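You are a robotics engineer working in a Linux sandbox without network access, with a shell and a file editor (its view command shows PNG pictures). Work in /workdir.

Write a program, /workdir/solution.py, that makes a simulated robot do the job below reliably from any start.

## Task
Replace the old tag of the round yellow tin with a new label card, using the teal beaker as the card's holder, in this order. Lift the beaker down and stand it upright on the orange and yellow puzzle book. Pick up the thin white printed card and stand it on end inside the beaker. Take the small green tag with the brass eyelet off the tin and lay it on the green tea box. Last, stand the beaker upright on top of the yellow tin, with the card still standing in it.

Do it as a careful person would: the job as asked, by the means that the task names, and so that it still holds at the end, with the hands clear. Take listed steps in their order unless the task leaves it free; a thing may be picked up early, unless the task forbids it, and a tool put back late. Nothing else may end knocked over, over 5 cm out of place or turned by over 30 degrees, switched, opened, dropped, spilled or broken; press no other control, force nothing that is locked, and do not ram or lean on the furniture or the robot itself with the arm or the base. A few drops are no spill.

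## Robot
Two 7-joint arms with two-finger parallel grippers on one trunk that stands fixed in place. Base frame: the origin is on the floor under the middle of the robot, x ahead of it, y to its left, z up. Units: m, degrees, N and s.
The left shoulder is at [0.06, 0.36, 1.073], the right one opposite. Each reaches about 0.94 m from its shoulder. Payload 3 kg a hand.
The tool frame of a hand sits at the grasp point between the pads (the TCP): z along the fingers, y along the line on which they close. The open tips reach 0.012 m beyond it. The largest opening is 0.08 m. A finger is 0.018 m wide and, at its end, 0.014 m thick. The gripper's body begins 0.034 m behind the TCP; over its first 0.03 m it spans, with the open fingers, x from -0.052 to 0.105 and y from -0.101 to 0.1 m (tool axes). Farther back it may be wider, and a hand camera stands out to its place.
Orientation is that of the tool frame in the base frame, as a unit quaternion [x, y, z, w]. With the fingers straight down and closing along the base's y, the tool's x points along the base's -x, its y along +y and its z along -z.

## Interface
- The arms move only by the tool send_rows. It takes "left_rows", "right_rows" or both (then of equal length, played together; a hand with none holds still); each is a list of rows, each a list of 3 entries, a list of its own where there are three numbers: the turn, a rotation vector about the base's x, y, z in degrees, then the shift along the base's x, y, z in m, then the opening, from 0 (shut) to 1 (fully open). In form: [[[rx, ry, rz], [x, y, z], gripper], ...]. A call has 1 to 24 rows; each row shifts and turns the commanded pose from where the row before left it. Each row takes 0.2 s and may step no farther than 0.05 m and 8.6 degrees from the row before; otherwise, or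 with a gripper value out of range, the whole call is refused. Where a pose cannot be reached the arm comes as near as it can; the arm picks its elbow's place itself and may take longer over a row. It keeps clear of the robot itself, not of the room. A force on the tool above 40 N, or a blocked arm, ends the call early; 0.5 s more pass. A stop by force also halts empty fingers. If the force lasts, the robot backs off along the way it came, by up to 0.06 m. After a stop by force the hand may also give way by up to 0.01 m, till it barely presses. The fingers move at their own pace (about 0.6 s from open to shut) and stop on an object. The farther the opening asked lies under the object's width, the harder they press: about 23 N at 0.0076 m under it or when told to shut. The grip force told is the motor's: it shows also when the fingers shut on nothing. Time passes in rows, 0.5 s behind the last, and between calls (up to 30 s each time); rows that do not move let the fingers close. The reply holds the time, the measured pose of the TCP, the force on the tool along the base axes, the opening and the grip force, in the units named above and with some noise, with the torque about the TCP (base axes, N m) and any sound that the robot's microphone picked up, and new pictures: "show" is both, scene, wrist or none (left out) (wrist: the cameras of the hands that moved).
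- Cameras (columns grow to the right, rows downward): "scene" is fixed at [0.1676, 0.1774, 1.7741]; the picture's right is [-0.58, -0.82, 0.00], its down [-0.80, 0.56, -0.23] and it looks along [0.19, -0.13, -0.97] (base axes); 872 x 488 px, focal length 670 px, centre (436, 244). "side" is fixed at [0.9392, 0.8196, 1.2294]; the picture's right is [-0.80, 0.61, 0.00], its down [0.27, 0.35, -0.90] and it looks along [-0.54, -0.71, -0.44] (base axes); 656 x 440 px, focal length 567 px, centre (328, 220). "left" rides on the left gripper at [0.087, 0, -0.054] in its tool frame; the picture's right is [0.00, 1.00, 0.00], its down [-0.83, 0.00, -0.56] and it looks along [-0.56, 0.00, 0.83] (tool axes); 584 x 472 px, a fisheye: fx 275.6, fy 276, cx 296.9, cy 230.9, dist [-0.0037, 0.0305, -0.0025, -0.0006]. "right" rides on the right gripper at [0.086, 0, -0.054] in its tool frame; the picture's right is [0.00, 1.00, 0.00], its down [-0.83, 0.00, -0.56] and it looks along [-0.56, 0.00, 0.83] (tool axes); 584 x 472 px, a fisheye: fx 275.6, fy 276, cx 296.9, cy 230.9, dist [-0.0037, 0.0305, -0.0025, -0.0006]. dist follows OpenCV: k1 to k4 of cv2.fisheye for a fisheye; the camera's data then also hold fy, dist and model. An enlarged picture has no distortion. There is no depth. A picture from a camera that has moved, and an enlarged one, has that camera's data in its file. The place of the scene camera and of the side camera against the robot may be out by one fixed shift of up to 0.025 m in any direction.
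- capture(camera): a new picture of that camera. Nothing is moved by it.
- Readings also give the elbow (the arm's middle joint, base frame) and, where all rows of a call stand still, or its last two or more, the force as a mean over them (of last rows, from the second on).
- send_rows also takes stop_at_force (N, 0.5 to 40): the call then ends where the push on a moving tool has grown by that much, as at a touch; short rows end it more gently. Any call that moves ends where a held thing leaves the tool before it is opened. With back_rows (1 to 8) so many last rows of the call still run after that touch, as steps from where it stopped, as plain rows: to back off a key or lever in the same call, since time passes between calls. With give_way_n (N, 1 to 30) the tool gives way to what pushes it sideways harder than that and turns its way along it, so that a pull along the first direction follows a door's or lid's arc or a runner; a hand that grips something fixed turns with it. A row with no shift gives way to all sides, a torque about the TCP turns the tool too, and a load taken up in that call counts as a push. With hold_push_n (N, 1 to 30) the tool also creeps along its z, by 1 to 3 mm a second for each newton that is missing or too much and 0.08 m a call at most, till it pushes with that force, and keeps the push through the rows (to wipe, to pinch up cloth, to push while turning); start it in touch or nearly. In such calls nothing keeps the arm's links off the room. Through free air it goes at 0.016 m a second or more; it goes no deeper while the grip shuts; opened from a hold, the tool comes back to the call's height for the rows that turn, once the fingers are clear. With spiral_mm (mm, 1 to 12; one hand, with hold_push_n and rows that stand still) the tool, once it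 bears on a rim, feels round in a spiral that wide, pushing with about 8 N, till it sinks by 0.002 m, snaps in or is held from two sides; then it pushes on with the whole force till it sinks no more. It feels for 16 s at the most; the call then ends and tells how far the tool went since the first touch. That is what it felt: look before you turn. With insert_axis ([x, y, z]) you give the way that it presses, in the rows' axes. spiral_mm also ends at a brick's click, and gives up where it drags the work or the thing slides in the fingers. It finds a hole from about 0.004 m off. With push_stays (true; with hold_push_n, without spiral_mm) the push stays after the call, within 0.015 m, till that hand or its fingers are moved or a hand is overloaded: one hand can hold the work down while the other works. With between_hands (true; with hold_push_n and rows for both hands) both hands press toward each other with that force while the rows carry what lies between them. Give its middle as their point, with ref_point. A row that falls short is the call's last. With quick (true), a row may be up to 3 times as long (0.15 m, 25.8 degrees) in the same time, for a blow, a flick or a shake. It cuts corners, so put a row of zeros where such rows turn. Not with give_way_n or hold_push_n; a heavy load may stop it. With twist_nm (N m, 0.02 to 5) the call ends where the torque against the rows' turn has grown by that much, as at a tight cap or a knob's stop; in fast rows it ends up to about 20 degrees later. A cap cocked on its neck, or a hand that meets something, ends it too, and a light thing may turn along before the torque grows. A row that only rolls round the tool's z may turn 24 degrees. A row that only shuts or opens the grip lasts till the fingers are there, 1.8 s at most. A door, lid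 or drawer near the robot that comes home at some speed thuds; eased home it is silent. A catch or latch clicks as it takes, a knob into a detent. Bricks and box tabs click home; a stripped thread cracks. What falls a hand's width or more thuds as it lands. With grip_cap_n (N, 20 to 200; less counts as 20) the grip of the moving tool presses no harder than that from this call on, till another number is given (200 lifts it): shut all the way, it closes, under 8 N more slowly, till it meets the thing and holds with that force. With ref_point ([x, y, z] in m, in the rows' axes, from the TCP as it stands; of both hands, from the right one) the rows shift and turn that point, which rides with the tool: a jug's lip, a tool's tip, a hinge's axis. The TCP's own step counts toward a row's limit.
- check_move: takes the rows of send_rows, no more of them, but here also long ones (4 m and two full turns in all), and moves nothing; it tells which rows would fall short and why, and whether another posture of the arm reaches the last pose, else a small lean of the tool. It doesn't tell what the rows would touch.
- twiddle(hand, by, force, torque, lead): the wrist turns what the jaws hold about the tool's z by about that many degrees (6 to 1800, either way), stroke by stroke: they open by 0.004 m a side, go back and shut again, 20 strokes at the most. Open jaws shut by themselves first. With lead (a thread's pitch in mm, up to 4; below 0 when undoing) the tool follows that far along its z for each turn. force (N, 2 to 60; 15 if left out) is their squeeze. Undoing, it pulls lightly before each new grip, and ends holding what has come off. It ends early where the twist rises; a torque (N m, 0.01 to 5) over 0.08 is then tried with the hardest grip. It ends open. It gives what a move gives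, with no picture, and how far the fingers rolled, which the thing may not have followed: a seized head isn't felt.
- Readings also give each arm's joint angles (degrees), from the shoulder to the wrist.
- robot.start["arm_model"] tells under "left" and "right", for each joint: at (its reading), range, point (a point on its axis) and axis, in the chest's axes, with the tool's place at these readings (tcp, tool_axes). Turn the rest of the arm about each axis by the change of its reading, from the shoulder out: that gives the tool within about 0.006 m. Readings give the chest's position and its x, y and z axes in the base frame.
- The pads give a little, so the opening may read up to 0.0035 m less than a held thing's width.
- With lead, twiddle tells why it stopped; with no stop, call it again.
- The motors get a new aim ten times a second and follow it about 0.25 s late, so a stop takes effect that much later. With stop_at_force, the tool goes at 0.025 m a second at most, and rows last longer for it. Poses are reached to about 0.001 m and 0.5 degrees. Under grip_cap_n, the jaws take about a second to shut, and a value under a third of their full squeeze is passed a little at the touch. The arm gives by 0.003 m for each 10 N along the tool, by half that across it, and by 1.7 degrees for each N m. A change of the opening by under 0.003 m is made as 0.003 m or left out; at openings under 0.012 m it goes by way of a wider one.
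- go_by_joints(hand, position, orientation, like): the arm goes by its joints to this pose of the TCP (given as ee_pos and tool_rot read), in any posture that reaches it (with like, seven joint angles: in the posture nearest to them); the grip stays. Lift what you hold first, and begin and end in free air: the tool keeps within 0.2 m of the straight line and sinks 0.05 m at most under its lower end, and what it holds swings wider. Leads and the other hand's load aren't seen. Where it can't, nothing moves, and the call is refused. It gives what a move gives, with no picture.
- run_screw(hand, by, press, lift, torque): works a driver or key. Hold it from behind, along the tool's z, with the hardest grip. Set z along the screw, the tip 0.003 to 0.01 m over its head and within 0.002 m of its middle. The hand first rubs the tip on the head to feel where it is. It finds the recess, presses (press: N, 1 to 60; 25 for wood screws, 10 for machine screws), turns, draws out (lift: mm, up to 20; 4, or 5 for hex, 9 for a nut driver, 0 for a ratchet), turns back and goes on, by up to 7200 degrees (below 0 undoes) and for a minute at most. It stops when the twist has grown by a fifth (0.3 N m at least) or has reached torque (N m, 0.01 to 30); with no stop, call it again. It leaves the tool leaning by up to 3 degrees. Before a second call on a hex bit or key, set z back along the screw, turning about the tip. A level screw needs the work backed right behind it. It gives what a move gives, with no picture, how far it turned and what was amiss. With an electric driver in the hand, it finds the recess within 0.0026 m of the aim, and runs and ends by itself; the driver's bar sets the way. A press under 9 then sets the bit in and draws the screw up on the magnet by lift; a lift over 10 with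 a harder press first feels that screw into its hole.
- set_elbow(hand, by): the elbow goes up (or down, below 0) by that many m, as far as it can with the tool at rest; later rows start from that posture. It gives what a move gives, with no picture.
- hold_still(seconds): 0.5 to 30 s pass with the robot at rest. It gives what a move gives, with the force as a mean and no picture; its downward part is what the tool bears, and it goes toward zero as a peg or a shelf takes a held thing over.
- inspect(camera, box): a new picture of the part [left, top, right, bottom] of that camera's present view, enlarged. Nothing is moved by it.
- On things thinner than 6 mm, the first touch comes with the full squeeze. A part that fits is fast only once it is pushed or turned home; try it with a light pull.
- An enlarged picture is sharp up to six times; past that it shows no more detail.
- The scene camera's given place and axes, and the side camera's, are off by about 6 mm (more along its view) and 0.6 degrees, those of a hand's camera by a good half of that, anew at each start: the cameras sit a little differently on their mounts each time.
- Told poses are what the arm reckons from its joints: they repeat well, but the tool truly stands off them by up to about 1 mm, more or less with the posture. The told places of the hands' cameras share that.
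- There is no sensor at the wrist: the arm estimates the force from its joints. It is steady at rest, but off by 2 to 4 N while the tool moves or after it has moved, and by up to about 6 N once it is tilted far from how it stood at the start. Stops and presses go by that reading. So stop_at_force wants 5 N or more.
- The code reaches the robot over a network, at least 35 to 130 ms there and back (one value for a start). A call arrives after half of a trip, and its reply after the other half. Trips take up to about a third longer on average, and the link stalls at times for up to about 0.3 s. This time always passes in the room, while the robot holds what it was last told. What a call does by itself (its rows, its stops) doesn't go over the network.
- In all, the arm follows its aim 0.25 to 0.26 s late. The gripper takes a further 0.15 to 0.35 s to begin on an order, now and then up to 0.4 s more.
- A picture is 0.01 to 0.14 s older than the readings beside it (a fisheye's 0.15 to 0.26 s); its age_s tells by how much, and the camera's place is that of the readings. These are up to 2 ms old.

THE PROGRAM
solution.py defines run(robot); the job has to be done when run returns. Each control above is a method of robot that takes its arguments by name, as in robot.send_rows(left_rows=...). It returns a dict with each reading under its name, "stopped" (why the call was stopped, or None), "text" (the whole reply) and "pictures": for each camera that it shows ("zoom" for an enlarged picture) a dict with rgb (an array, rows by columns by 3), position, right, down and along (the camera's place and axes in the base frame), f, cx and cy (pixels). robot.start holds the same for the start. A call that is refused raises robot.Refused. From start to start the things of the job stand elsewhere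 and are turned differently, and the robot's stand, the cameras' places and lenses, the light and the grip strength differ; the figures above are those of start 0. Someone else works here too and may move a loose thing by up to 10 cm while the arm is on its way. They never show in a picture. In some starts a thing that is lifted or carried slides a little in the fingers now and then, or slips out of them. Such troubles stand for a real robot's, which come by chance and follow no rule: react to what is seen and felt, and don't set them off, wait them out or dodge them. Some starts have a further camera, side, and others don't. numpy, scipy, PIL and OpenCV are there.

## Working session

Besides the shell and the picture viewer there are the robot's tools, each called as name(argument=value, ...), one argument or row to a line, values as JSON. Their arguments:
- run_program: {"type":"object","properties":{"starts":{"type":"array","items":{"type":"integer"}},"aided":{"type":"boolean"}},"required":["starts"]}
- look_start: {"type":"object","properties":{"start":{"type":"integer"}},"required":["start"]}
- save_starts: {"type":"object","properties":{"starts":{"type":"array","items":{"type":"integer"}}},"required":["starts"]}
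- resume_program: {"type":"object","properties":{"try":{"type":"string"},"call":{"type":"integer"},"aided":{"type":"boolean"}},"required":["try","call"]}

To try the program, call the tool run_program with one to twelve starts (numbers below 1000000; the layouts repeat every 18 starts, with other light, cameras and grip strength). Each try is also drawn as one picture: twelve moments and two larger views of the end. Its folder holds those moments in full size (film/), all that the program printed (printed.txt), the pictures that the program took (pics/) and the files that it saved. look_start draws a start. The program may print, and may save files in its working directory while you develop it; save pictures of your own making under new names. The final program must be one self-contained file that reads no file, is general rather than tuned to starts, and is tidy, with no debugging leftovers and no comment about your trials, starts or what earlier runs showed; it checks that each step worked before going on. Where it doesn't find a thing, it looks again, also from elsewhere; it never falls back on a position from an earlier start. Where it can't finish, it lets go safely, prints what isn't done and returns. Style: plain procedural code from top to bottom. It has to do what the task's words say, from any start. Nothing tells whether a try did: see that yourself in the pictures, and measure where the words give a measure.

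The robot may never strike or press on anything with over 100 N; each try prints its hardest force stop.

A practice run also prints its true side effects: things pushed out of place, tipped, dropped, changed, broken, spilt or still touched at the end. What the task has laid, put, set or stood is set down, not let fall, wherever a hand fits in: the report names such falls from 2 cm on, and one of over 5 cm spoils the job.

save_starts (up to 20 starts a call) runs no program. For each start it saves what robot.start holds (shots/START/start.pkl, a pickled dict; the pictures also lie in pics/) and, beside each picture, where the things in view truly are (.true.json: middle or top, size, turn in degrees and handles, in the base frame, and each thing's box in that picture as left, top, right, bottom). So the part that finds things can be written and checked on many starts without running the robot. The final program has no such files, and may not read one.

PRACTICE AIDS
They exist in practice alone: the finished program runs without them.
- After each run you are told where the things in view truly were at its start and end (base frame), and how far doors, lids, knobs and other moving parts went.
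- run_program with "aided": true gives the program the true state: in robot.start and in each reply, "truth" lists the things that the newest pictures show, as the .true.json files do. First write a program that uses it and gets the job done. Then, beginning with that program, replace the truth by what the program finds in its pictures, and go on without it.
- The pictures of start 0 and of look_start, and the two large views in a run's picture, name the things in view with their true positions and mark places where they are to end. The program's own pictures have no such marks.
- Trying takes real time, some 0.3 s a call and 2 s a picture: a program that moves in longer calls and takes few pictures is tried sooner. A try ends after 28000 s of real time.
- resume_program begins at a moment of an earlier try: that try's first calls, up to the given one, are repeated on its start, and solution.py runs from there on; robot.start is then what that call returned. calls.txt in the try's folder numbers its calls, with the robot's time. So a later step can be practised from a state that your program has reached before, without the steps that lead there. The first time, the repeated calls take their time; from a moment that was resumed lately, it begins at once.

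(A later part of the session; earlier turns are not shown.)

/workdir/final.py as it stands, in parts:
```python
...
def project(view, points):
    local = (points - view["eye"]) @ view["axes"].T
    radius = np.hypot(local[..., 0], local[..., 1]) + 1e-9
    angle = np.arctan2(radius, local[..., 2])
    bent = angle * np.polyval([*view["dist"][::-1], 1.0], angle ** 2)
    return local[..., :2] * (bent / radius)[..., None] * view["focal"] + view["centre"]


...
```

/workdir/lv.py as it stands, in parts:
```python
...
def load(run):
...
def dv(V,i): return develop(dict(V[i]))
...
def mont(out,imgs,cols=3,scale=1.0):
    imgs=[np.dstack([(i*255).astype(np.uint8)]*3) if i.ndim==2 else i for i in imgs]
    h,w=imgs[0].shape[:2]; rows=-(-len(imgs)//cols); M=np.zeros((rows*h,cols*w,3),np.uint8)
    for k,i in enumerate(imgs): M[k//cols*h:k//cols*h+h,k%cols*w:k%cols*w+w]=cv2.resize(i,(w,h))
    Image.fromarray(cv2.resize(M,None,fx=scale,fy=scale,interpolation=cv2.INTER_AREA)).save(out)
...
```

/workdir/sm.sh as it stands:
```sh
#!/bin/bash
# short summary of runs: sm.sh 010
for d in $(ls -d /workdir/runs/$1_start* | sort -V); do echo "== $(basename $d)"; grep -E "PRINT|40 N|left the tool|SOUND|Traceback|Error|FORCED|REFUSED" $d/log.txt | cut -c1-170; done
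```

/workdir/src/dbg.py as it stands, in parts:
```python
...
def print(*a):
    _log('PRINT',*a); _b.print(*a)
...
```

```bash
cd /workdir; ./sm.sh 017 | grep FORCED; grep -A200 FORCED runs/017_start8/log.txt | grep -v -E "VIEW|search (book|tin|tea|beaker|tag)|park|check" | cut -c1-250 | head -70
```

```text
[ 117.0] FORCED drop {'what': ('card', 1, 0), 'share': 0.13780111085641425, 'way': 31.614117853867143} at [0.427 0.135 0.855]
[ 122.0] FORCED drop {'what': ('card', 1, 0), 'share': 0.8144409459689845, 'way': 32.175005315598916} at [ 0.363 -0.294  0.821]
[ 124.7] FORCED drop {'what': ('card', 1, 0), 'share': 0.7536208478948726, 'way': 342.1512349421627} at [ 0.346 -0.233  0.768]
[ 124.9] FORCED drop {'what': ('card', 1, 0), 'share': 0.6036270609542149, 'way': 124.31382849482875} at [ 0.384 -0.222  0.726]
[ 124.9] FORCED drop {'what': ('card', 1, 0), 'share': 0.6036270609542149, 'way': 124.31382849482875} at [ 0.384 -0.222  0.726]
[ 124.9] PRINT Trouble: the card slipped out of the fingers
[ 126.1] set_grip right 0.022600000000000002  -> 0.0227  2.4s
[ 149.5] search card . . None .  -> [ 0.4106 -0.2122  0.636 ] yaw 123.0 lean 0.0 s 0.89  TRUE err [ 0.6  1.8 -3. ] 3.3s
[ 149.5] survey 1  -> None table 0.6298 book [ 0.421  -0.3728  0.6343] yaw -81.8 lean 0.0 s 0.80 | tin [0.7926 0.1016 0.6548] yaw -1.7 lean 0.0 s 0.62 | tea box [0.5286 0.2964 0.6673] yaw 89.7 lean 0.0 s 0.78 | beaker [ 0.4209 -0.3717  0.687 ] yaw 0.
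[ 149.5] clearing card 0.08 .  -> [0.37   0.41   0.6298]  0.0s
[ 168.0] travel left [ 0.4263 -0.2377  0.786 ] z[ 0.  0. -1.]y[0.85 0.52 0.  ]  -> None at [ 0.4257 -0.2364  0.7847] q [35, 54, 29, 87, -32, 48, 17] F [-0.5, 0.0, -0.8] o 0.08 33.7s
[ 169.2] search card . . None  -> [ 0.4111 -0.2136  0.6316] yaw 123.8 lean 0.0 s 0.88  TRUE err [ 1.1  0.4 -7.4] 0.1s
[ 169.2] locate card . None  -> True [ 0.4111 -0.2136  0.6316] yaw 123.8 lean 0.0 s 0.88 TRUE err [ 1.1  0.4 -7.4] 0.1s
[ 174.2] set_grip left 0  -> 0.0  9.3s
[ 174.2] first_reachable . card  -> plan left cost 6.78     0.2s
[ 177.3] move left [ 0.3873 -0.1994  0.6616] z[ 0.  0. -1.]y[0.15 0.99 0.  ]  -> False at [ 0.3873 -0.199   0.6622] q [44, 60, 15, 94, -27, 30, 68] F [0.1, -1.1, 0.4] o 0.0 2.0s
[ 177.3] travel left [ 0.3873 -0.1994  0.6616] z[ 0.  0. -1.]y[0.15 0.99 0.  ]  -> None at [ 0.3873 -0.199   0.6622] q [44, 60, 15, 94, -27, 30, 68] F [0.1, -1.1, 0.4] o 0.0 6.3s
[ 177.3] STOP call 74 stopped in row 13 (left hand): touch l
[ 180.5] move left [ 0.3873 -0.1994  0.6356] z[ 0.  0. -1.]y[0.15 0.99 0.  ] {'step': 0.002, 'feel': 5} -> True at [ 0.3875 -0.2004  0.6441] q [45, 62, 15, 92, -27, 29, 68] F [0.3, -0.4, 2.1] o 0.0 7.4s
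[ 196.6] move left [0.366  0.4108 0.6925]  -> False at [0.3666 0.4125 0.6903] q [7, 38, -26, 155, -58, -19, 34] F [-0.9, -0.5, -0.7] o 0.0 2.2s
[ 197.4] move left [0.3666 0.4125 0.7078]  -> False at [0.3668 0.4118 0.7078] q [4, 33, -24, 157, -61, -15, 35] F [0.1, 0.1, 0.1] o 0.0 2.0s
[ 198.7] travel left [0.3969 0.4154 0.7798] z[ 0.  0. -1.]y[-0.16  0.99  0.  ]  -> None at [0.3965 0.4156 0.7795] q [-37, 14, 18, 162, -39, 7, 28] F [0.3, -0.5, -0.2] o 0.0 4.4s
[ 199.9] search card . . None  -> None  0.0s
[ 199.9] PRINT Trouble: the card is not where it was
[ 201.1] set_grip left 0.012  -> 0.0122  2.4s
[ 222.1] search card . . None .  -> [0.4314 0.1163 0.6315] yaw 123.7 lean 0.0 s 1.00  TRUE err [-1.6  1.3  1.5] 3.8s
[ 222.1] survey 2  -> None table 0.6298 book [ 0.4208 -0.3732  0.6343] yaw -82.0 lean 0.0 s 0.83 | tin [0.7922 0.1012 0.6548] yaw -0.6 lean 0.0 s 0.63 | tea box [0.5285 0.2961 0.6673] yaw 89.9 lean 0.0 s 0.81 | beaker [ 0.4205 -0.3716  0.687 ] yaw -1
[ 222.1] clearing card 0.08 .  -> [0.37   0.41   0.6298]  0.0s
[ 239.1] travel left [0.4565 0.0998 0.7815] z[ 0.  0. -1.]y[0.55 0.84 0.  ]  -> None at [0.457  0.1003 0.7817] q [12, 24, 17, 140, -23, 18, 17] F [-0.1, 0.0, 0.5] o 0.08 31.2s
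[ 240.3] search card . . None  -> [0.4331 0.1162 0.6305] yaw 123.8 lean 0.0 s 0.99  TRUE err [0.1 1.2 0.5] 0.1s
[ 240.3] locate card . None  -> True [0.4331 0.1162 0.6305] yaw 123.8 lean 0.0 s 0.99 TRUE err [0.1 1.2 0.5] 0.1s
[ 245.3] set_grip left 0  -> 0.0  9.3s
[ 245.3] first_reachable . card  -> plan left cost 3.85     0.2s
[ 248.5] move left [0.4291 0.1437 0.6605] z[ 0.  0. -1.]y[-0.24  0.97  0.  ]  -> False at [0.4288 0.1448 0.6603] q [28, 42, -1, 140, -12, -2, 54] F [-0.6, -0.3, 0.4] o 0.0 1.8s
[ 248.5] travel left [0.4291 0.1437 0.6605] z[ 0.  0. -1.]y[-0.24  0.97  0.  ]  -> None at [0.4288 0.1448 0.6603] q [28, 42, -1, 140, -12, -2, 54] F [-0.6, -0.3, 0.4] o 0.0 5.8s
[ 248.5] STOP call 100 stopped in row 10 (left hand): touch l
[ 251.2] move left [0.4291 0.1437 0.6345] z[ 0.  0. -1.]y[-0.24  0.97  0.  ] {'step': 0.002, 'feel': 5} -> True at [0.429  0.1435 0.6433] q [30, 45, -1, 138, -12, -3, 54] F [0.1, -1.6, 0.7] o 0.0 5.6s
[ 259.6] move left [0.3687 0.4133 0.6928]  -> False at [0.3692 0.4133 0.6912] q [-2, 35, -14, 159, -34, -16, 33] F [-0.2, -0.7, 0.3] o 0.0 2.3s
[ 260.6] move left [0.3692 0.4133 0.7318]  -> False at [0.3692 0.4135 0.7321] q [-7, 24, -11, 163, -36, -8, 32] F [-0.2, 1.3, 1.2] o 0.0 1.9s
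[ 261.6] travel left [0.3987 0.4188 0.7798] z[ 0.  0. -1.]y[-0.17  0.99  0.  ]  -> None at [0.3985 0.4196 0.7794] q [-29, 13, 11, 162, -32, 5, 24] F [0.3, -1.1, -0.2] o 0.0 3.8s
[ 262.8] search card . . None  -> [0.3891 0.3588 0.6298] yaw 134.0 lean 0.0 s 0.98  TRUE err [ 0.1 -0.2 -0.2] 0.1s
[ 262.8] locate card . 0.629751566986041  -> False [0.3891 0.3588 0.6298] yaw 134.0 lean 0.0 s 0.98 TRUE err [ 0.1 -0.2 -0.2] 0.1s
[ 262.8] table_edge . [0.3891 0.3588 0.6298] [0. 1. 0.]  -> [0.3891 0.4918 0.6298]  0.0s
[ 264.3] set_grip left 0.04  -> 0.04  2.8s
[ 267.1] move left [0.3891 0.3588 0.6598] z[ 0.  0. -1.]y[-0.69  0.72  0.  ]  -> False at [0.3891 0.3584 0.6599] q [4, 41, -7, 155, -18, -16, 60] F [-1.0, -0.3, 1.6] o 0.04 2.0s
[ 267.1] travel left [0.3891 0.3588 0.6598] z[ 0.  0. -1.]y[-0.69  0.72  0.  ]  -> None at [0.3891 0.3584 0.6599] q [4, 41, -7, 155, -18, -16, 60] F [-1.0, -0.3, 1.6] o 0.04 5.3s
[ 267.1] STOP call 110 stopped in row 11 (left hand): touch l
[ 269.9] move left [0.3891 0.3588 0.6338] z[ 0.  0. -1.]y[-0.69  0.72  0.  ] {'step': 0.002, 'feel': 5} -> True at [0.389  0.3585 0.6431] q [5, 45, -7, 153, -18, -18, 60] F [1.1, -0.3, 1.0] o 0.04 6.3s
[ 275.3] move left [0.3885 0.4707 0.693 ]  -> False at [0.3887 0.4724 0.6918] q [-15, 35, -14, 152, -50, -10, 24] F [0.2, -0.6, -0.3] o 0.04 2.8s
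[ 276.1] move left [0.3887 0.4724 0.7078]  -> False at [0.3889 0.4713 0.7073] q [-18, 31, -11, 154, -51, -7, 23] F [0.0, -0.3, 0.7] o 0.04 1.4s
[ 277.4] travel left [0.4176 0.4814 0.7798] z[ 0.  0. -1.]y[-0.32  0.95  0.  ]  -> None at [0.4168 0.482  0.7797] q [-43, 16, 17, 157, -30, 9, 22] F [1.3, -0.3, -0.4] o 0.04 4.0s
[ 278.6] search card . . None  -> [0.3897 0.4328 0.6298] yaw 101.4 lean 0.0 s 1.00  TRUE err [-0.3  0.8 -0.2] 0.1s
[ 278.6] locate card . 0.629751566986041  -> False [0.3897 0.4328 0.6298] yaw 101.4 lean 0.0 s 1.00 TRUE err [-0.3  0.8 -0.2] 0.1s
[ 278.6] table_edge . [0.3897 0.4328 0.6298] [0. 1. 0.]  -> [0.3897 0.4928 0.6298]  0.0s
[ 279.5] set_grip left 0.04  -> 0.04  1.8s
[ 281.8] move left [0.3897 0.4328 0.6598] z[ 0.  0. -1.]y[-0.2   0.98  0.  ]  -> False at [0.3898 0.4321 0.6597] q [-3, 42, -16, 151, -42, -16, 36] F [-1.6, 0.0, 1.1] o 0.04 2.6s
[ 281.8] travel left [0.3897 0.4328 0.6598] z[ 0.  0. -1.]y[-0.2   0.98  0.  ]  -> None at [0.3898 0.4321 0.6597] q [-3, 42, -16, 151, -42, -16, 36] F [-1.6, 0.0, 1.1] o 0.04 4.8s
[ 281.8] STOP call 119 stopped in row 11 (left hand): touch l
[ 284.6] move left [0.3897 0.4328 0.6338] z[ 0.  0. -1.]y[-0.2   0.98  0.  ] {'step': 0.002, 'feel': 5} -> True at [0.3896 0.4331 0.6433] q [-3, 46, -16, 149, -40, -18, 36] F [0.2, 0.6, 0.6] o 0.04 6.3s
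[ 288.1] move left [0.39   0.4723 0.6929]  -> False at [0.3896 0.4723 0.6915] q [-16, 35, -13, 151, -53, -9, 26] F [-0.6, -0.7, 0.0] o 0.04 3.2s
[ 288.9] move left [0.3896 0.4723 0.7078]  -> False at [0.3896 0.4723 0.7077] q [-20, 31, -9, 153, -54, -6, 25] F [0.3, 0.3, -1.0] o 0.04 1.9s
[ 290.1] travel left [0.4181 0.4825 0.7798] z[ 0.  0. -1.]y[-0.32  0.95  0.  ]  -> None at [0.4176 0.4826 0.7786] q [-44, 16, 18, 156, -32, 10, 23] F [-1.2, 0.5, -0.1] o 0.04 4.6s
[ 291.3] search card . . None  -> [0.3898 0.4657 0.6298] yaw 93.9 lean 0.0 s 1.00  TRUE err [-0.2  0.7 -0.2] 0.1s
[ 291.3] locate card . 0.629751566986041  -> True [0.3898 0.4657 0.6298] yaw 93.9 lean 0.0 s 1.00 TRUE err [-0.2  0.7 -0.2] 0.1s
[ 291.3] table_edge . [0.3898 0.4657 0.6298] [0. 1. 0.]  -> [0.3898 0.4927 0.6298]  0.0s
[ 291.3] PRINT Trouble: no hand can get at the card
[ 292.9] set_grip left 0.052000000000000005  -> 0.0518  2.1s
[ 314.2] search card . . None .  -> [0.389  0.4659 0.6332] yaw 93.8 lean 0.0 s 0.99  TRUE err [-1.   0.9  3.2] 3.5s
[ 314.2] survey 3  -> None table 0.6298 book [ 0.421  -0.3732  0.6343] yaw -81.9 lean 0.0 s 0.82 | tin [0.7922 0.1016 0.6548] yaw -0.1 lean 0.0 s 0.61 | tea box [0.5287 0.2961 0.6673] yaw 89.9 lean 0.0 s 0.79 | beaker [ 0.4207 -0.3718  0.6861] yaw -0
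[ 314.2] clearing card 0.08 .  -> [0.69   0.41   0.6298]  0.0s
[ 330.2] move left [0.4175 0.4751 0.7832] z[ 0.  0. -1.]y[-0.31  0.95  0.  ]  -> False at [0.4176 0.4751 0.784 ] q [-21, 14, 2, 159, -6, 7, 5] F [0.6, -0.4, 0.6] o 0.08 5.1s
[ 330.2] travel left [0.4175 0.4751 0.7832] z[ 0.  0. -1.]y[-0.31  0.95  0.  ]  -> None at [0.4176 0.4751 0.784 ] q [-21, 14, 2, 159, -6, 7, 5] F [0.6, -0.4, 0.6] o 0.08 32.2s
[ 331.4] search card . . None  -> [0.3896 0.4657 0.6305] yaw 93.8 lean 0.0 s 1.00  TRUE err [-0.4  0.7  0.5] 0.1s
[ 331.4] locate card . None  -> True [0.3896 0.4657 0.6305] yaw 93.8 lean 0.0 s 1.00 TRUE err [-0.4  0.7  0.5] 0.1s
```

```bash
cd /workdir && grep -A400 FORCED runs/017_start2/log.txt | grep -v -E "VIEW|search (book|tin|tea|beaker|tag)|park|check|survey|set_grip" | cut -c1-215 | head -75
```

```text
[ 124.7] FORCED drop {'what': ('card', 1, 0), 'share': 0.7536208478948726, 'way': 342.1512349421627} at [ 0.346 -0.233  0.768]
[ 124.7] PRINT Trouble: the card slipped out of the fingers
[ 142.4] STOP call 63 stopped in row 13 (right hand): the arm was blocked; the commanded pose is now the measured one
[ 147.0] PRINT Trouble: stopped in row 13 (right hand): the arm was blocked; the commanded pose is now the measured one
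[ 169.8] search card . . None .  -> [ 0.3595 -0.2526  0.6418] yaw 116.0 lean 0.0 s 0.90  TRUE err [-0.5 -1.6 -0.2] 3.5s
[ 169.8] clearing card 0.08 .  -> [0.32   0.46   0.6314]  0.0s
[ 189.6] travel left [ 0.3727 -0.2795  0.7918] z[ 0.  0. -1.]y[0.9  0.44 0.  ]  -> None at [ 0.3734 -0.2798  0.7928] q [39, 56, 32, 83, -34, 51, 18] F [-0.8, 3.4, 0.2] o 0.08 38.3s
[ 190.8] search card . . None  -> [ 0.3612 -0.2514  0.6449] yaw 115.9 lean 0.0 s 0.92  TRUE err [ 1.2 -0.4  2.9] 0.3s
[ 190.8] locate card . None  -> True [ 0.3612 -0.2514  0.6449] yaw 115.9 lean 0.0 s 0.92 TRUE err [ 1.2 -0.4  2.9] 0.3s
[ 196.4] first_reachable . card  -> plan left cost 10.03     0.3s
[ 199.7] move left [ 0.361  -0.2236  0.6749] z[ 0.  0. -1.]y[ 0.98 -0.21  0.  ]  -> False at [ 0.3616 -0.2235  0.6741] q [34, 65, 32, 91, -48, 39, -13] F [0.6, 2.0, -0.2] o 0.0 3.0s
[ 199.7] travel left [ 0.361  -0.2236  0.6749] z[ 0.  0. -1.]y[ 0.98 -0.21  0.  ]  -> None at [ 0.3616 -0.2235  0.6741] q [34, 65, 32, 91, -48, 39, -13] F [0.6, 2.0, -0.2] o 0.0 6.9s
[ 199.7] STOP call 81 stopped in row 13 (left hand): touch l
[ 203.4] move left [ 0.361  -0.2236  0.6489] z[ 0.  0. -1.]y[ 0.98 -0.21  0.  ] {'step': 0.002, 'feel': 5} -> True at [ 0.3614 -0.2246  0.6512] q [35, 68, 30, 88, -49, 38, -13] F [-0.2, 1.1, 2.0] o 0.0 8.4s
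[ 222.5] move left [0.3203 0.4574 0.6925]  -> False at [0.3205 0.4571 0.6912] q [-28, 36, -2, 142, -146, -2, 13] F [-0.5, 2.7, 0.3] o 0.0 3.2s
[ 226.9] travel left [0.3492 0.4668 0.7814] z[ 0.  0. -1.]y[-0.35  0.94  0.  ]  -> None at [0.3492 0.4668 0.7802] q [24, 34, -56, 149, -108, -30, 104] F [-0.2, 2.5, -0.6] o 0.0 8.7s
[ 228.2] search card . . None  -> None  0.0s
[ 228.2] PRINT Trouble: the card is not where it was
[ 254.4] search card . . None .  -> [ 0.3926 -0.0869  0.6311] yaw 105.5 lean 0.0 s 0.97  TRUE err [-1.4 -0.9  1.1] 3.5s
[ 254.4] clearing card 0.08 .  -> [0.32   0.46   0.6314]  0.0s
[ 272.7] travel left [ 0.4105 -0.1109  0.7811] z[ 0.  0. -1.]y[0.8 0.6 0. ]  -> None at [ 0.4104 -0.1101  0.7799] q [26, 38, 26, 116, -30, 33, 20] F [-0.8, 1.5, -0.4] o 0.08 34.1s
[ 274.0] search card . . None  -> [ 0.3941 -0.0858  0.6305] yaw 105.3 lean 0.0 s 1.00  TRUE err [0.1 0.2 0.5] 0.1s
[ 274.0] locate card . None  -> True [ 0.3941 -0.0858  0.6305] yaw 105.3 lean 0.0 s 1.00 TRUE err [0.1 0.2 0.5] 0.1s
[ 279.1] first_reachable . card  -> plan left cost 7.09     0.8s
[ 281.5] move left [ 0.3991 -0.0586  0.6605] z[ 0.  0. -1.]y[0.87 0.5  0.  ]  -> False at [ 0.4002 -0.0577  0.6602] q [30, 50, 16, 117, -43, 18, 22] F [1.0, 1.9, 0.8] o 0.0 2.1s
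[ 281.5] travel left [ 0.3991 -0.0586  0.6605] z[ 0.  0. -1.]y[0.87 0.5  0.  ]  -> None at [ 0.4002 -0.0577  0.6602] q [30, 50, 16, 117, -43, 18, 22] F [1.0, 1.9, 0.8] o 0.0 4.5s
[ 281.5] STOP call 107 stopped in row 11 (left hand): touch l
[ 284.5] move left [ 0.3991 -0.0586  0.6345] z[ 0.  0. -1.]y[0.87 0.5  0.  ] {'step': 0.002, 'feel': 5} -> True at [ 0.3993 -0.0594  0.6433] q [31, 53, 14, 116, -44, 17, 22] F [0.4, 1.5, 0.9] o 0.0 6.4s
[ 295.5] move left [0.3183 0.2888 0.6925]  -> False at [0.3188 0.29   0.6898] q [37, 40, -28, 163, -43, -26, -6] F [-0.3, 2.0, 0.4] o 0.0 2.5s
[ 298.7] travel left [0.3471 0.4724 0.7814] z[ 0.  0. -1.]y[-0.36  0.93  0.  ]  -> None at [0.3476 0.4721 0.7811] q [-34, 10, 5, 168, -30, 2, 22] F [1.2, 1.6, -0.5] o 0.0 6.9s
[ 299.9] search card . . None  -> None  0.0s
[ 299.9] PRINT Trouble: the card is not where it was
[ 324.5] search card . . None .  -> [0.3821 0.0562 0.6309] yaw 110.4 lean 0.0 s 0.97  TRUE err [-0.9 -0.8  0.9] 4.2s
[ 324.5] clearing card 0.08 .  -> [0.32   0.46   0.6314]  0.0s
[ 340.7] travel left [0.4039 0.0356 0.7809] z[ 0.  0. -1.]y[0.69 0.73 0.  ]  -> None at [0.4036 0.0355 0.7811] q [18, 25, 21, 140, -27, 20, 20] F [1.9, 4.8, 0.7] o 0.08 32.9s
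[ 341.9] search card . . None  -> [0.3834 0.0572 0.6303] yaw 110.6 lean 0.0 s 1.00  TRUE err [0.4 0.2 0.3] 0.1s
[ 341.9] locate card . None  -> True [0.3834 0.0572 0.6303] yaw 110.6 lean 0.0 s 1.00 TRUE err [0.4 0.2 0.3] 0.1s
[ 346.9] first_reachable . card  -> plan left cost 4.74     0.3s
[ 352.6] move left [0.3633 0.0764 0.6603] z[ 0.  0. -1.]y[ 0.19 -0.98  0.  ]  -> False at [0.3635 0.0773 0.66  ] q [11, 46, 19, 134, -80, 14, -65] F [1.6, -0.1, 1.8] o 0.0 1.5s
[ 352.6] travel left [0.3633 0.0764 0.6603] z[ 0.  0. -1.]y[ 0.19 -0.98  0.  ]  -> None at [0.3635 0.0773 0.66  ] q [11, 46, 19, 134, -80, 14, -65] F [1.6, -0.1, 1.8] o 0.0 12.2s
[ 352.6] STOP call 132 stopped in row 10 (left hand): touch l
[ 355.4] move left [0.3633 0.0764 0.6343] z[ 0.  0. -1.]y[ 0.19 -0.98  0.  ] {'step': 0.002, 'feel': 5} -> True at [0.3632 0.0766 0.6432] q [12, 49, 17, 131, -85, 13, -61] F [2.1, 1.8, 1.1] o 0.0 6.6s
[ 366.2] move left [0.3237 0.4541 0.6924]  -> False at [0.3235 0.4552 0.6907] q [-28, 36, -2, 142, -143, -2, -56] F [1.3, 0.6, 0.0] o 0.0 3.3s
[ 372.7] travel left [0.3515 0.4667 0.7814] z[ 0.  0. -1.]y[-0.34  0.94  0.  ]  -> None at [0.352  0.4666 0.7815] q [-12, 24, -12, 139, -165, -18, -197] F [-0.5, 3.1, 0.1] o 0.0 14.0s
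[ 374.0] search card . . None  -> None  0.0s
[ 374.0] PRINT Trouble: the card is not where it was
[ 399.6] search card . . None .  -> [0.3438 0.2236 0.631 ] yaw 99.7 lean 0.0 s 0.98  TRUE err [-1.2 -0.4  1. ] 3.1s
[ 399.6] clearing card 0.08 .  -> [0.32   0.46   0.6314]  0.0s
[ 415.5] move left [0.3709 0.2106 0.781 ] z[ 0.  0. -1.]y[0.43 0.9  0.  ]  -> False at [0.3711 0.2101 0.7815] q [8, 13, 11, 162, -28, 6, 21] F [1.5, 1.9, 1.4] o 0.08 2.9s
[ 415.5] travel left [0.3709 0.2106 0.781 ] z[ 0.  0. -1.]y[0.43 0.9  0.  ]  -> None at [0.3711 0.2101 0.7815] q [8, 13, 11, 162, -28, 6, 21] F [1.5, 1.9, 1.4] o 0.08 33.5s
[ 416.8] search card . . None  -> [0.345  0.2244 0.6307] yaw 99.9 lean 0.0 s 1.00  TRUE err [-0.   0.4  0.7] 0.1s
[ 416.8] locate card . None  -> True [0.345  0.2244 0.6307] yaw 99.9 lean 0.0 s 1.00 TRUE err [-0.   0.4  0.7] 0.1s
[ 421.3] first_reachable . card  -> plan left cost 3.37     0.4s
[ 423.8] move left [0.3568 0.2265 0.6607] z[ 0.  0. -1.]y[0.07 1.   0.  ]  -> False at [0.3564 0.227  0.6602] q [30, 41, -10, 155, -23, -18, 40] F [0.6, 1.4, 2.9] o 0.0 2.0s
[ 423.8] travel left [0.3568 0.2265 0.6607] z[ 0.  0. -1.]y[0.07 1.   0.  ]  -> None at [0.3564 0.227  0.6602] q [30, 41, -10, 155, -23, -18, 40] F [0.6, 1.4, 2.9] o 0.0 5.3s
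[ 423.8] STOP call 158 stopped in row 11 (left hand): touch l
[ 426.6] move left [0.3568 0.2265 0.6347] z[ 0.  0. -1.]y[0.07 1.   0.  ] {'step': 0.002, 'feel': 5} -> True at [0.3564 0.2263 0.6435] q [31, 45, -10, 153, -22, -19, 40] F [-1.1, 1.5, 0.0] o 0.0 6.4s
[ 426.6] STOP call 159 stopped in row 17 (left hand): the arm was blocked (hand on something outside); the commanded pose is now the 
[ 430.6] PRINT Trouble: stopped in row 17 (left hand): the arm was blocked (hand on something outside); the commanded pose is now the measured one
[ 458.7] search card . . None .  -> [0.3202 0.3153 0.6308] yaw 101.3 lean 0.0 s 0.99  TRUE err [-0.8 -0.7  0.8] 2.8s
[ 458.7] clearing card 0.08 .  -> [0.32   0.46   0.6314]  0.0s
[ 474.0] move left [0.3498 0.3102 0.7808] z[ 0.  0. -1.]y[0.17 0.99 0.  ]  -> False at [0.3501 0.3097 0.7805] q [-21, 11, 16, 167, -55, 4, 40] F [1.1, 1.2, -0.4] o 0.08 6.5s
[ 474.0] travel left [0.3498 0.3102 0.7808] z[ 0.  0. -1.]y[0.17 0.99 0.  ]  -> None at [0.3501 0.3097 0.7805] q [-21, 11, 16, 167, -55, 4, 40] F [1.1, 1.2, -0.4] o 0.08 36.5s
[ 475.3] search card . . None  -> [0.321  0.3164 0.6305] yaw 101.6 lean 0.0 s 1.00  TRUE err [0.  0.4 0.5] 0.1s
[ 475.3] locate card . None  -> True [0.321  0.3164 0.6305] yaw 101.6 lean 0.0 s 1.00 TRUE err [0.  0.4 0.5] 0.1s
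[ 479.8] first_reachable . card  -> plan left cost 2.72     0.3s
[ 482.9] move left [0.321  0.3164 0.6605] z[ 0.  0. -1.]y[-0.11  0.99  0.  ]  -> False at [0.3211 0.3158 0.6605] q [-29, 43, 18, 148, -126, 15, 118] F [-0.3, -0.3, 1.1] o 0.0 2.6s
[ 482.9] travel left [0.321  0.3164 0.6605] z[ 0.  0. -1.]y[-0.11  0.99  0.  ]  -> None at [0.3211 0.3158 0.6605] q [-29, 43, 18, 148, -126, 15, 118] F [-0.3, -0.3, 1.1] o 0.0 6.9s
[ 482.9] STOP call 179 stopped in row 11 (left hand): touch l
[ 485.8] move left [0.321  0.3164 0.6345] z[ 0.  0. -1.]y[-0.11  0.99  0.  ] {'step': 0.002, 'feel': 5} -> True at [0.3211 0.3166 0.6433] q [-45, 51, 28, 148, -125, 26, 107] F [-0.3, 2.4, 1.1] o 0.0 8.0s
[ 491.1] move left [0.3209 0.4555 0.6933]  -> False at [0.3212 0.4565 0.6914] q [-50, 35, 12, 149, -120, 8, 85] F [1.9, 1.3, -0.5] o 0.0 2.8s
[ 492.0] move left [0.3212 0.4565 0.7094]  -> False at [0.3213 0.4562 0.7093] q [-48, 31, 10, 152, -115, 5, 82] F [0.1, 1.7, -0.2] o 0.0 2.0s
[ 493.2] travel left [0.3492 0.4668 0.7814] z[ 0.  0. -1.]y[-0.35  0.94  0.  ]  -> None at [0.3485 0.4669 0.7809] q [-56, 12, 22, 166, -52, 5, 37] F [0.8, 3.4, 1.1] o 0.0 4.9s
[ 494.5] search card . . None  -> [0.3189 0.4392 0.6314] yaw 96.8 lean 0.0 s 1.00  TRUE err [-0.1  0.2  1.4] 0.1s
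[ 494.5] locate card . 0.6313713851713181  -> True [0.3189 0.4392 0.6314] yaw 96.8 lean 0.0 s 1.00 TRUE err [-0.1  0.2  1.4] 0.1s
```

```bash
cd /workdir && grep -A12 FORCED runs/017_start2/log.txt | cut -c1-200; sed -n 56,66p runs/017_start2/calls.txt; grep -l "was blocked" runs/*/log.txt; grep -A6 "291.3\] table_edge" runs/017_start8/log.txt | cut -c1-330;  grep -B4 -m1 "40 N" runs/017_start8/log.txt | cut -c1-230
cat > t32.py <<'E'
exec(open('/workdir/lv.py').read())
ims=[]
for run in ('017_start0','017_start1'):
    V=load(run); S=[i for i,v in enumerate(V) if 'survey' in v]
    t=V[S[1]-1]['truth']['card']; print(t)
    for i in range(S[1]-6,S[1]):
        v=dv(V,i); u=project(v,np.array(t['centre'])).astype(int); im=np.pad(v['rgb'],((400,400),(400,400),(0,0)))
        ims.append(cv2.resize(im[u[1]+360:u[1]+440,u[0]+360:u[0]+440],(200,200),interpolation=cv2.INTER_CUBIC))
mont('v/a.png',ims,6)
E
python t32.py
```

```text
[ 124.7] FORCED drop {'what': ('card', 1, 0), 'share': 0.7536208478948726, 'way': 342.1512349421627} at [ 0.346 -0.233  0.768]
[ 124.7] PRINT Trouble: the card slipped out of the fingers
[ 126.0] set_grip right 0.022699999999999998  -> 0.0227  2.6s
[ 132.0] park left right  -> None at [0.3503 0.5    1.15  ] q [-21, -44, -3, 146, -2, 78, -23] F [-0.6, 3.1, 0.2] o 0.08 10.1s
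[ 137.2] VIEW 13 left
[ 137.2] VIEW 14 right
[ 142.4] VIEW 15 left
[ 142.4] VIEW 16 right
[ 142.4] STOP call 63 stopped in row 13 (right hand): the arm was blocked; the commanded pose is now the measured one
[ 147.0] PRINT Trouble: stopped in row 13 (right hand): the arm was blocked; the commanded pose is now the measured one
[ 153.6] park left right  -> None at [0.3499 0.5001 1.1499] q [-21, -44, -4, 146, -3, 78, -23] F [1.1, 2.4, -0.5] o 0.08 12.9s
[ 158.4] VIEW 17 left
[ 158.4] VIEW 18 right
56 127.4 s send_rows
57 129.3 s send_rows
58 132.0 s go_by_joints
59 135.9 s send_rows
60 137.2 s send_rows
61 140.4 s send_rows
62 142.4 s send_rows
63 147.0 s send_rows
64 148.8 s go_by_joints
65 153.6 s go_by_joints
66 157.1 s send_rows
runs/017_start2/log.txt
[ 291.3] table_edge . [0.3898 0.4657 0.6298] [0. 1. 0.]  -> [0.3898 0.4927 0.6298]  0.0s
[ 291.3] check right hand would fall short: row 1, 2, 3, 4, 5, 6 (row 1: the arm would meet the other arm; short by 0.155 m and 10.0 degrees; another posture of the arm reaches the last
[ 291.3] check left hand would fall short: row 6 (row 6: the arm is stretched; short by 0.008 m and 1.0 degrees; no clear posture reaches the last pose from here; it does with the tool 
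[ 291.3] check right hand would fall short: row 1, 2, 3, 4, 5, 6 (row 1: the arm would meet the other arm; short by 0.155 m and 10.0 degrees; another posture of the arm reaches the last
[ 291.3] check left hand would fall short: row 6 (row 6: joint 5, 7 at its end (1 is at the shoulder); short by 0.439 m and 66.0 degrees; no clear posture reaches the last pose from her
[ 291.3] PRINT Trouble: no hand can get at the card
[ 292.9] set_grip left 0.052000000000000005  -> 0.0518  2.1s
[ 340.7] move left [0.3912 0.4407 0.6605] z[ 0.  0. -1.]y[0.99 0.16 0.  ]  -> False at [0.3904 0.4413 0.6607] q [-4, 43, -18, 150, -47, -16, -52] F [0.5, -0.7, -1.4] o 0.0 1.6s
[ 340.7] travel left [0.3912 0.4407 0.6605] z[ 0.  0. -1.]y[0.99 0.16 0.  ]  -> None at [0.3904 0.4413 0.6607] q [-4, 43, -18, 150, -47, -16, -52] F [0.5, -0.7, -1.4] o 0.0 9.1s
[ 340.7] STOP call 148 stopped in row 11 (left hand): touch l
[ 343.5] move left [0.3912 0.4407 0.6345] z[ 0.  0. -1.]y[0.99 0.16 0.  ] {'step': 0.002, 'feel': 5} -> True at [0.3917 0.4403 0.6432] q [-4, 46, -17, 148, -46, -18, -52] F [0.5, -0.9, 1.3] o 0.0 7.0s
[ 343.5] STOP call 149 stopped in row 7 (left hand): the force on the tool passed its limit at 40 N (the readings are from after the 
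{'name': 'code card', 'centre': [0.421, 0.129, 0.672], 'size': [0.085, 0.055, 0.001], 'yaw': -41.0, 'tilt': 90, 'foot_top_z': [0.63, 0.715]}
{'name': 'code card', 'centre': [0.362, -0.29, 0.68], 'size': [0.085, 0.055, 0.001], 'yaw': -62.0, 'tilt': 85, 'foot_top_z': [0.638, 0.723]}
```

View /workdir/v/a.png

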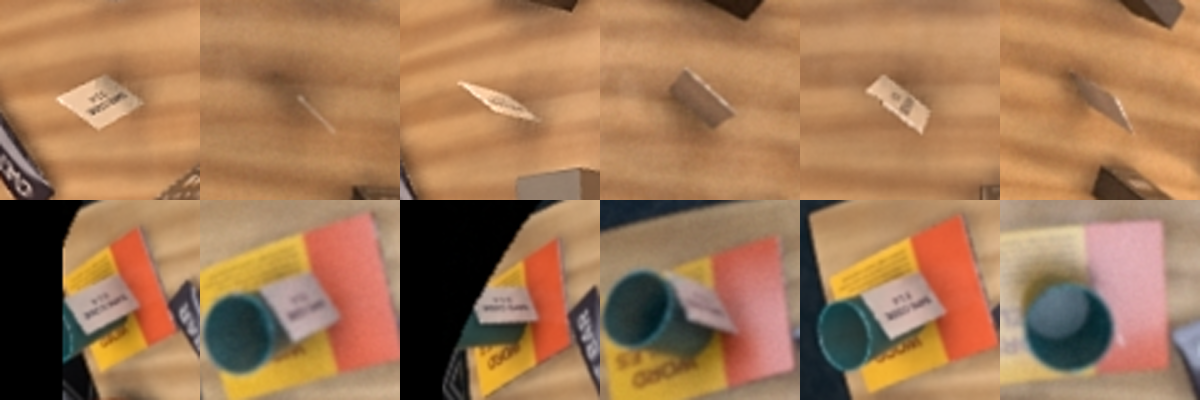

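```bash
cd /workdir && cat > solution.py <<'E'
import numpy as np
from scipy.spatial.transform import Rotation as R
def run(robot):
    s=robot.start
    print(s['right_ee_pos'],s['right_joint angles'],s['right_elbow'],s['left_joint angles'])
    def rows(h,goal,n):
        sp=(R.from_quat([0,1,0,0])*R.from_quat(s[h+'_tool_rot']).inv()).as_rotvec(degrees=True)
        return [[(sp/n).tolist(),((np.array(goal)-s[h+'_ee_pos'])/n).tolist(),1]]*n
    L=rows('left',[.4,.2,1.2],11)+[[[0,0,0],[0,0,0],1]]*2; Rr=rows('right',[.35,-.4,1.2],13)
    for a,b in ((0,4),(4,7),(7,10),(10,13)):
        r=robot.send_rows(left_rows=L[a:b],right_rows=Rr[a:b])
        print(r['right_ee_pos'],r['right_joint angles'],r['right_elbow'],r['left_elbow'],r['stopped'])
E
grep -E "^\[ 1(1[0-9]|2[0-4])" runs/017_start2/log.txt | grep -E "move|travel" | cut -c1-220 | tail -4
```

```text
[ 114.2] move right [0.5303 0.0765 0.781 ] {'step': 0.01} -> False at [0.5303 0.0765 0.7806] q [-28, 84, 60, 109, 68, 30, -75] F [1.4, 0.6, 3.2] o 0.0008 5.1s
[ 115.0] move right [0.5303 0.0765 0.8011]  -> False at [0.5306 0.0767 0.8013] q [-28, 82, 62, 111, 69, 30, -74] F [1.7, 0.3, 3.4] o 0.0008 3.0s
[ 118.7] travel right [0.5303 0.1054 0.8904] z[ 0.  0. -1.]y[-0.72  0.7   0.  ]  -> None at [0.5306 0.1045 0.8907] q [38, 32, 8, 101, -5, 48, 1] F [1.0, 0.2, -0.2] o 0.0008 17.7s
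[ 119.6] move right [0.5306 0.1045 0.8907]  -> False at [0.5303 0.1049 0.8906] q [38, 32, 8, 101, -5, 48, 1] F [1.8, 0.5, 0.1] o 0.0008 3.5s
```

resume_program(
  try="017_start2",
  call=62,
)

```text
start 2: the program ran to its end; ended at 148 s after 4 calls; force stops 0; side effects: none; picture: runs/018_start2/film.png
truly, at the start (base frame, m): picnic beaker middle [0.48, 0.345, 0.755], turned -90.0 degrees; puzzle book middle [0.373, -0.324, 0.634], turned -82.0 degrees; code card middle [0.53, 0.125, 0.76], turned -90.0 degrees; tarp tab with an open eyelet middle [0.745, 0.151, 0.687], turned -90.0 degrees; tea box middle [0.48, 0.345, 0.667], turned -90.0 degrees; mint tin middle [0.745, 0.151, 0.655], turned -90.0 degrees; fan rotor middle [0.821, -0.319, 0.996], turned to 0.0 degrees (shut 0.0, open 360.0); cordless fan middle [0.822, -0.314, 0.867], turned -98.0 degrees; speaker key middle [0.762, -0.066, 0.716], slid to -0.0 (shut 0.0, open 0.003); candles box middle [0.53, 0.125, 0.695], turned -90.0 degrees
truly, at the end (base frame, m): picnic beaker middle [0.373, -0.326, 0.688], turned -153.0 degrees; puzzle book middle [0.373, -0.324, 0.634], turned -82.0 degrees; code card middle [0.36, -0.251, 0.642], turned -63.0 degrees; tarp tab with an open eyelet middle [0.745, 0.151, 0.687], turned -90.0 degrees; tea box middle [0.48, 0.345, 0.667], turned -90.0 degrees; mint tin middle [0.745, 0.151, 0.655], turned -90.0 degrees; fan rotor middle [0.821, -0.319, 0.996], turned to 0.0 degrees (shut 0.0, open 360.0)
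truly, parts that move: fan rotor turns from 0 (shut) to 360 (open) degrees: 0 at the start, 0 to 0 on the way, 0 at the end; speaker key slides from 0 (shut) to 3 (open) mm: -0 at the start, -0 to -0 on the way, -0 at the end; fan speed key slides from 0 (shut) to 3 (open) mm: -0 at the start, -0 to -0 on the way, -0 at the end
[0.6329, -0.0012, 1.1993] [-136.0, -53.9, 119.9, 24.3, 54.6, 123.9, 24.4] [0.3112, -0.217, 1.2259] [-14.0, 22.4, 2.0, 66.8, -3.7, 103.4, -12.5]
[0.6202, -0.0219, 1.2013] [-148.2, -59.1, 118.4, 5.2, 66.1, 131.5, 30.9] [0.346, -0.2679, 1.202] [0.1199, 0.3621, 1.3941] stopped in row 4 (right hand): the arm was blocked; the commanded pose is now the measured one
[0.62, -0.0221, 1.2016] [-148.1, -59.0, 118.4, 5.3, 66.0, 131.5, 30.9] [0.346, -0.2679, 1.202] [0.09, 0.3538, 1.398] None
[0.6199, -0.022, 1.2014] [-148.1, -59.1, 118.4, 5.2, 66.1, 131.5, 30.9] [0.346, -0.2679, 1.202] [0.0611, 0.348, 1.399] None
[0.6199, -0.022, 1.2016] [-148.1, -59.0, 118.4, 5.2, 66.1, 131.5, 30.9] [0.346, -0.2679, 1.202] [0.0341, 0.343, 1.3981] None
```

```bash
cd /workdir && cat > solution.py <<'E'
import numpy as np
def run(robot):
    def card(r): return [(t['centre'],t['yaw']) for t in r['truth'] if t['name']=='code card']
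    def z(d,n,g): return [[[0,0,0],[0,0,d/n],g]]*n
    pos=np.array(robot.start['left_ee_pos'])
    r=robot.send_rows(left_rows=z(0.06,2,0),show='wrist'); c=card(r); print(c)
    for push,step,g,sgn in ((7,.01,0,-1),(14,.01,0,-1),(7,.004,0,1),(14,.004,0,1),(22,.01,0,-1),(14,.01,.4,1)):
        p=np.array(r['left_ee_pos']); t=np.array(c[0][0])+[0,0,.022]
        robot.send_rows(left_rows=[[[0,0,0],((t-p)/3).tolist(),g]]*3+z(0,3,g))
        r=robot.send_rows(left_rows=z(-.016,8,g),stop_at_force=5); a=np.array(r['left_ee_pos'])
        n=int(.08/step)
        r=robot.send_rows(left_rows=z(0,4,g)+[[[0,0,0],[0,sgn*step,0],g]]*n,hold_push_n=push); b=np.array(r['left_ee_pos']); f=r['left_wrist_force']; st=r['stopped']
        r=robot.send_rows(left_rows=z(0.06,2,g),show='wrist'); d=card(r)
        print(push,step,g,'hand',np.round(b-a,4),'card',np.round(np.subtract(d[0][0],c[0][0]),4),d[0][1],f,st); c=d
E
```

```text
(no output)
```

resume_program(
  try="017_start8",
  call=100,
  aided=true,
)

```text
start 8: the program ran to its end; ended at 301 s after 25 calls; force stops 4, the hardest at 40 N; side effects: none; picture: runs/019_start8/film.png
truly, at the start (base frame, m): picnic beaker middle [0.53, 0.295, 0.755], turned -90.0 degrees; puzzle book middle [0.423, -0.374, 0.634], turned -82.0 degrees; code card middle [0.58, 0.075, 0.76], turned -90.0 degrees; tarp tab with an open eyelet middle [0.795, 0.101, 0.687], turned -90.0 degrees; tea box middle [0.53, 0.295, 0.667], turned -90.0 degrees; mint tin middle [0.795, 0.101, 0.655], turned -90.0 degrees; fan rotor middle [0.871, -0.369, 0.996], turned to 0.0 degrees (shut 0.0, open 360.0); cordless fan middle [0.872, -0.363, 0.867], turned -98.0 degrees; speaker key middle [0.812, -0.115, 0.716], slid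 to -0.0 (shut 0.0, open 0.003); snack packet middle [0.506, -0.205, 0.64], turned -65.0 degrees; candles box middle [0.58, 0.075, 0.695], turned -90.0 degrees; leather handbag middle [0.662, -0.392, 0.717], turned -140.0 degrees; portable speaker middle [0.812, -0.115, 0.672], turned -98.0 degrees
truly, at the end (base frame, m): picnic beaker middle [0.422, -0.373, 0.688], turned -146.0 degrees; puzzle book middle [0.423, -0.374, 0.634], turned -82.0 degrees; code card middle [0.442, 0.266, 0.63], turned -65.0 degrees; tarp tab with an open eyelet middle [0.795, 0.101, 0.687], turned -90.0 degrees; tea box middle [0.53, 0.295, 0.667], turned -90.0 degrees; mint tin middle [0.795, 0.101, 0.655], turned -90.0 degrees; candles box middle [0.58, 0.075, 0.695], turned -90.0 degrees; card box middle [0.34, -0.005, 0.662], turned -106.0 degrees; low bamboo table middle [0.63, -0.005, 0.316], turned -90.0 degrees
truly, parts that move: fan rotor turns from 0 (shut) to 360 (open) degrees: 0 at the start, 0 to 0 on the way, 0 at the end; speaker key slides from 0 (shut) to 3 (open) mm: -0 at the start, -0 to -0 on the way, -0 at the end; fan speed key slides from 0 (shut) to 3 (open) mm: -0 at the start, -0 to -0 on the way, -0 at the end
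[([0.433, 0.115, 0.63], -56.0)]
7 0.01 0 hand [ 0.0006 -0.0326 -0.0002] card [ 0.001 -0.028  0.   ] -56.0 [0.7, 0.1, 0.6] stopped in row 9 (left hand): the force on the tool passed its limit at 40 N (the readings are from after the stop); the commanded pose is now the measured one
14 0.01 0 hand [ 0.0002 -0.0001  0.0001] card [0. 0. 0.] -56.0 [0.5, -0.4, 1.3] stopped in row 6 (left hand): the force on the tool passed its limit at 40 N (the readings are from after the stop); the commanded pose is now the measured one
7 0.004 0 hand [-0.0004  0.0803  0.0001] card [0.002 0.064 0.   ] -59.0 [-1.5, -3.4, 6.4] None
14 0.004 0 hand [0.0017 0.076  0.    ] card [0.002 0.069 0.   ] -64.0 [-1.7, -6.7, 14.7] None
22 0.01 0 hand [ 0.0021 -0.0086 -0.0001] card [ 0.001 -0.007  0.   ] -64.0 [-0.1, 0.4, 1.4] stopped in row 7 (left hand): the force on the tool passed its limit at 40 N (the readings are from after the stop); the commanded pose is now the measured one
14 0.01 0.4 hand [ 0.0014  0.0657 -0.0001] card [0.003 0.053 0.   ] -65.0 [-0.1, 0.3, 1.2] stopped in row 12 (left hand): the force on the tool passed its limit at 40 N (the readings are from after the stop); the commanded pose is now the measured one
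```

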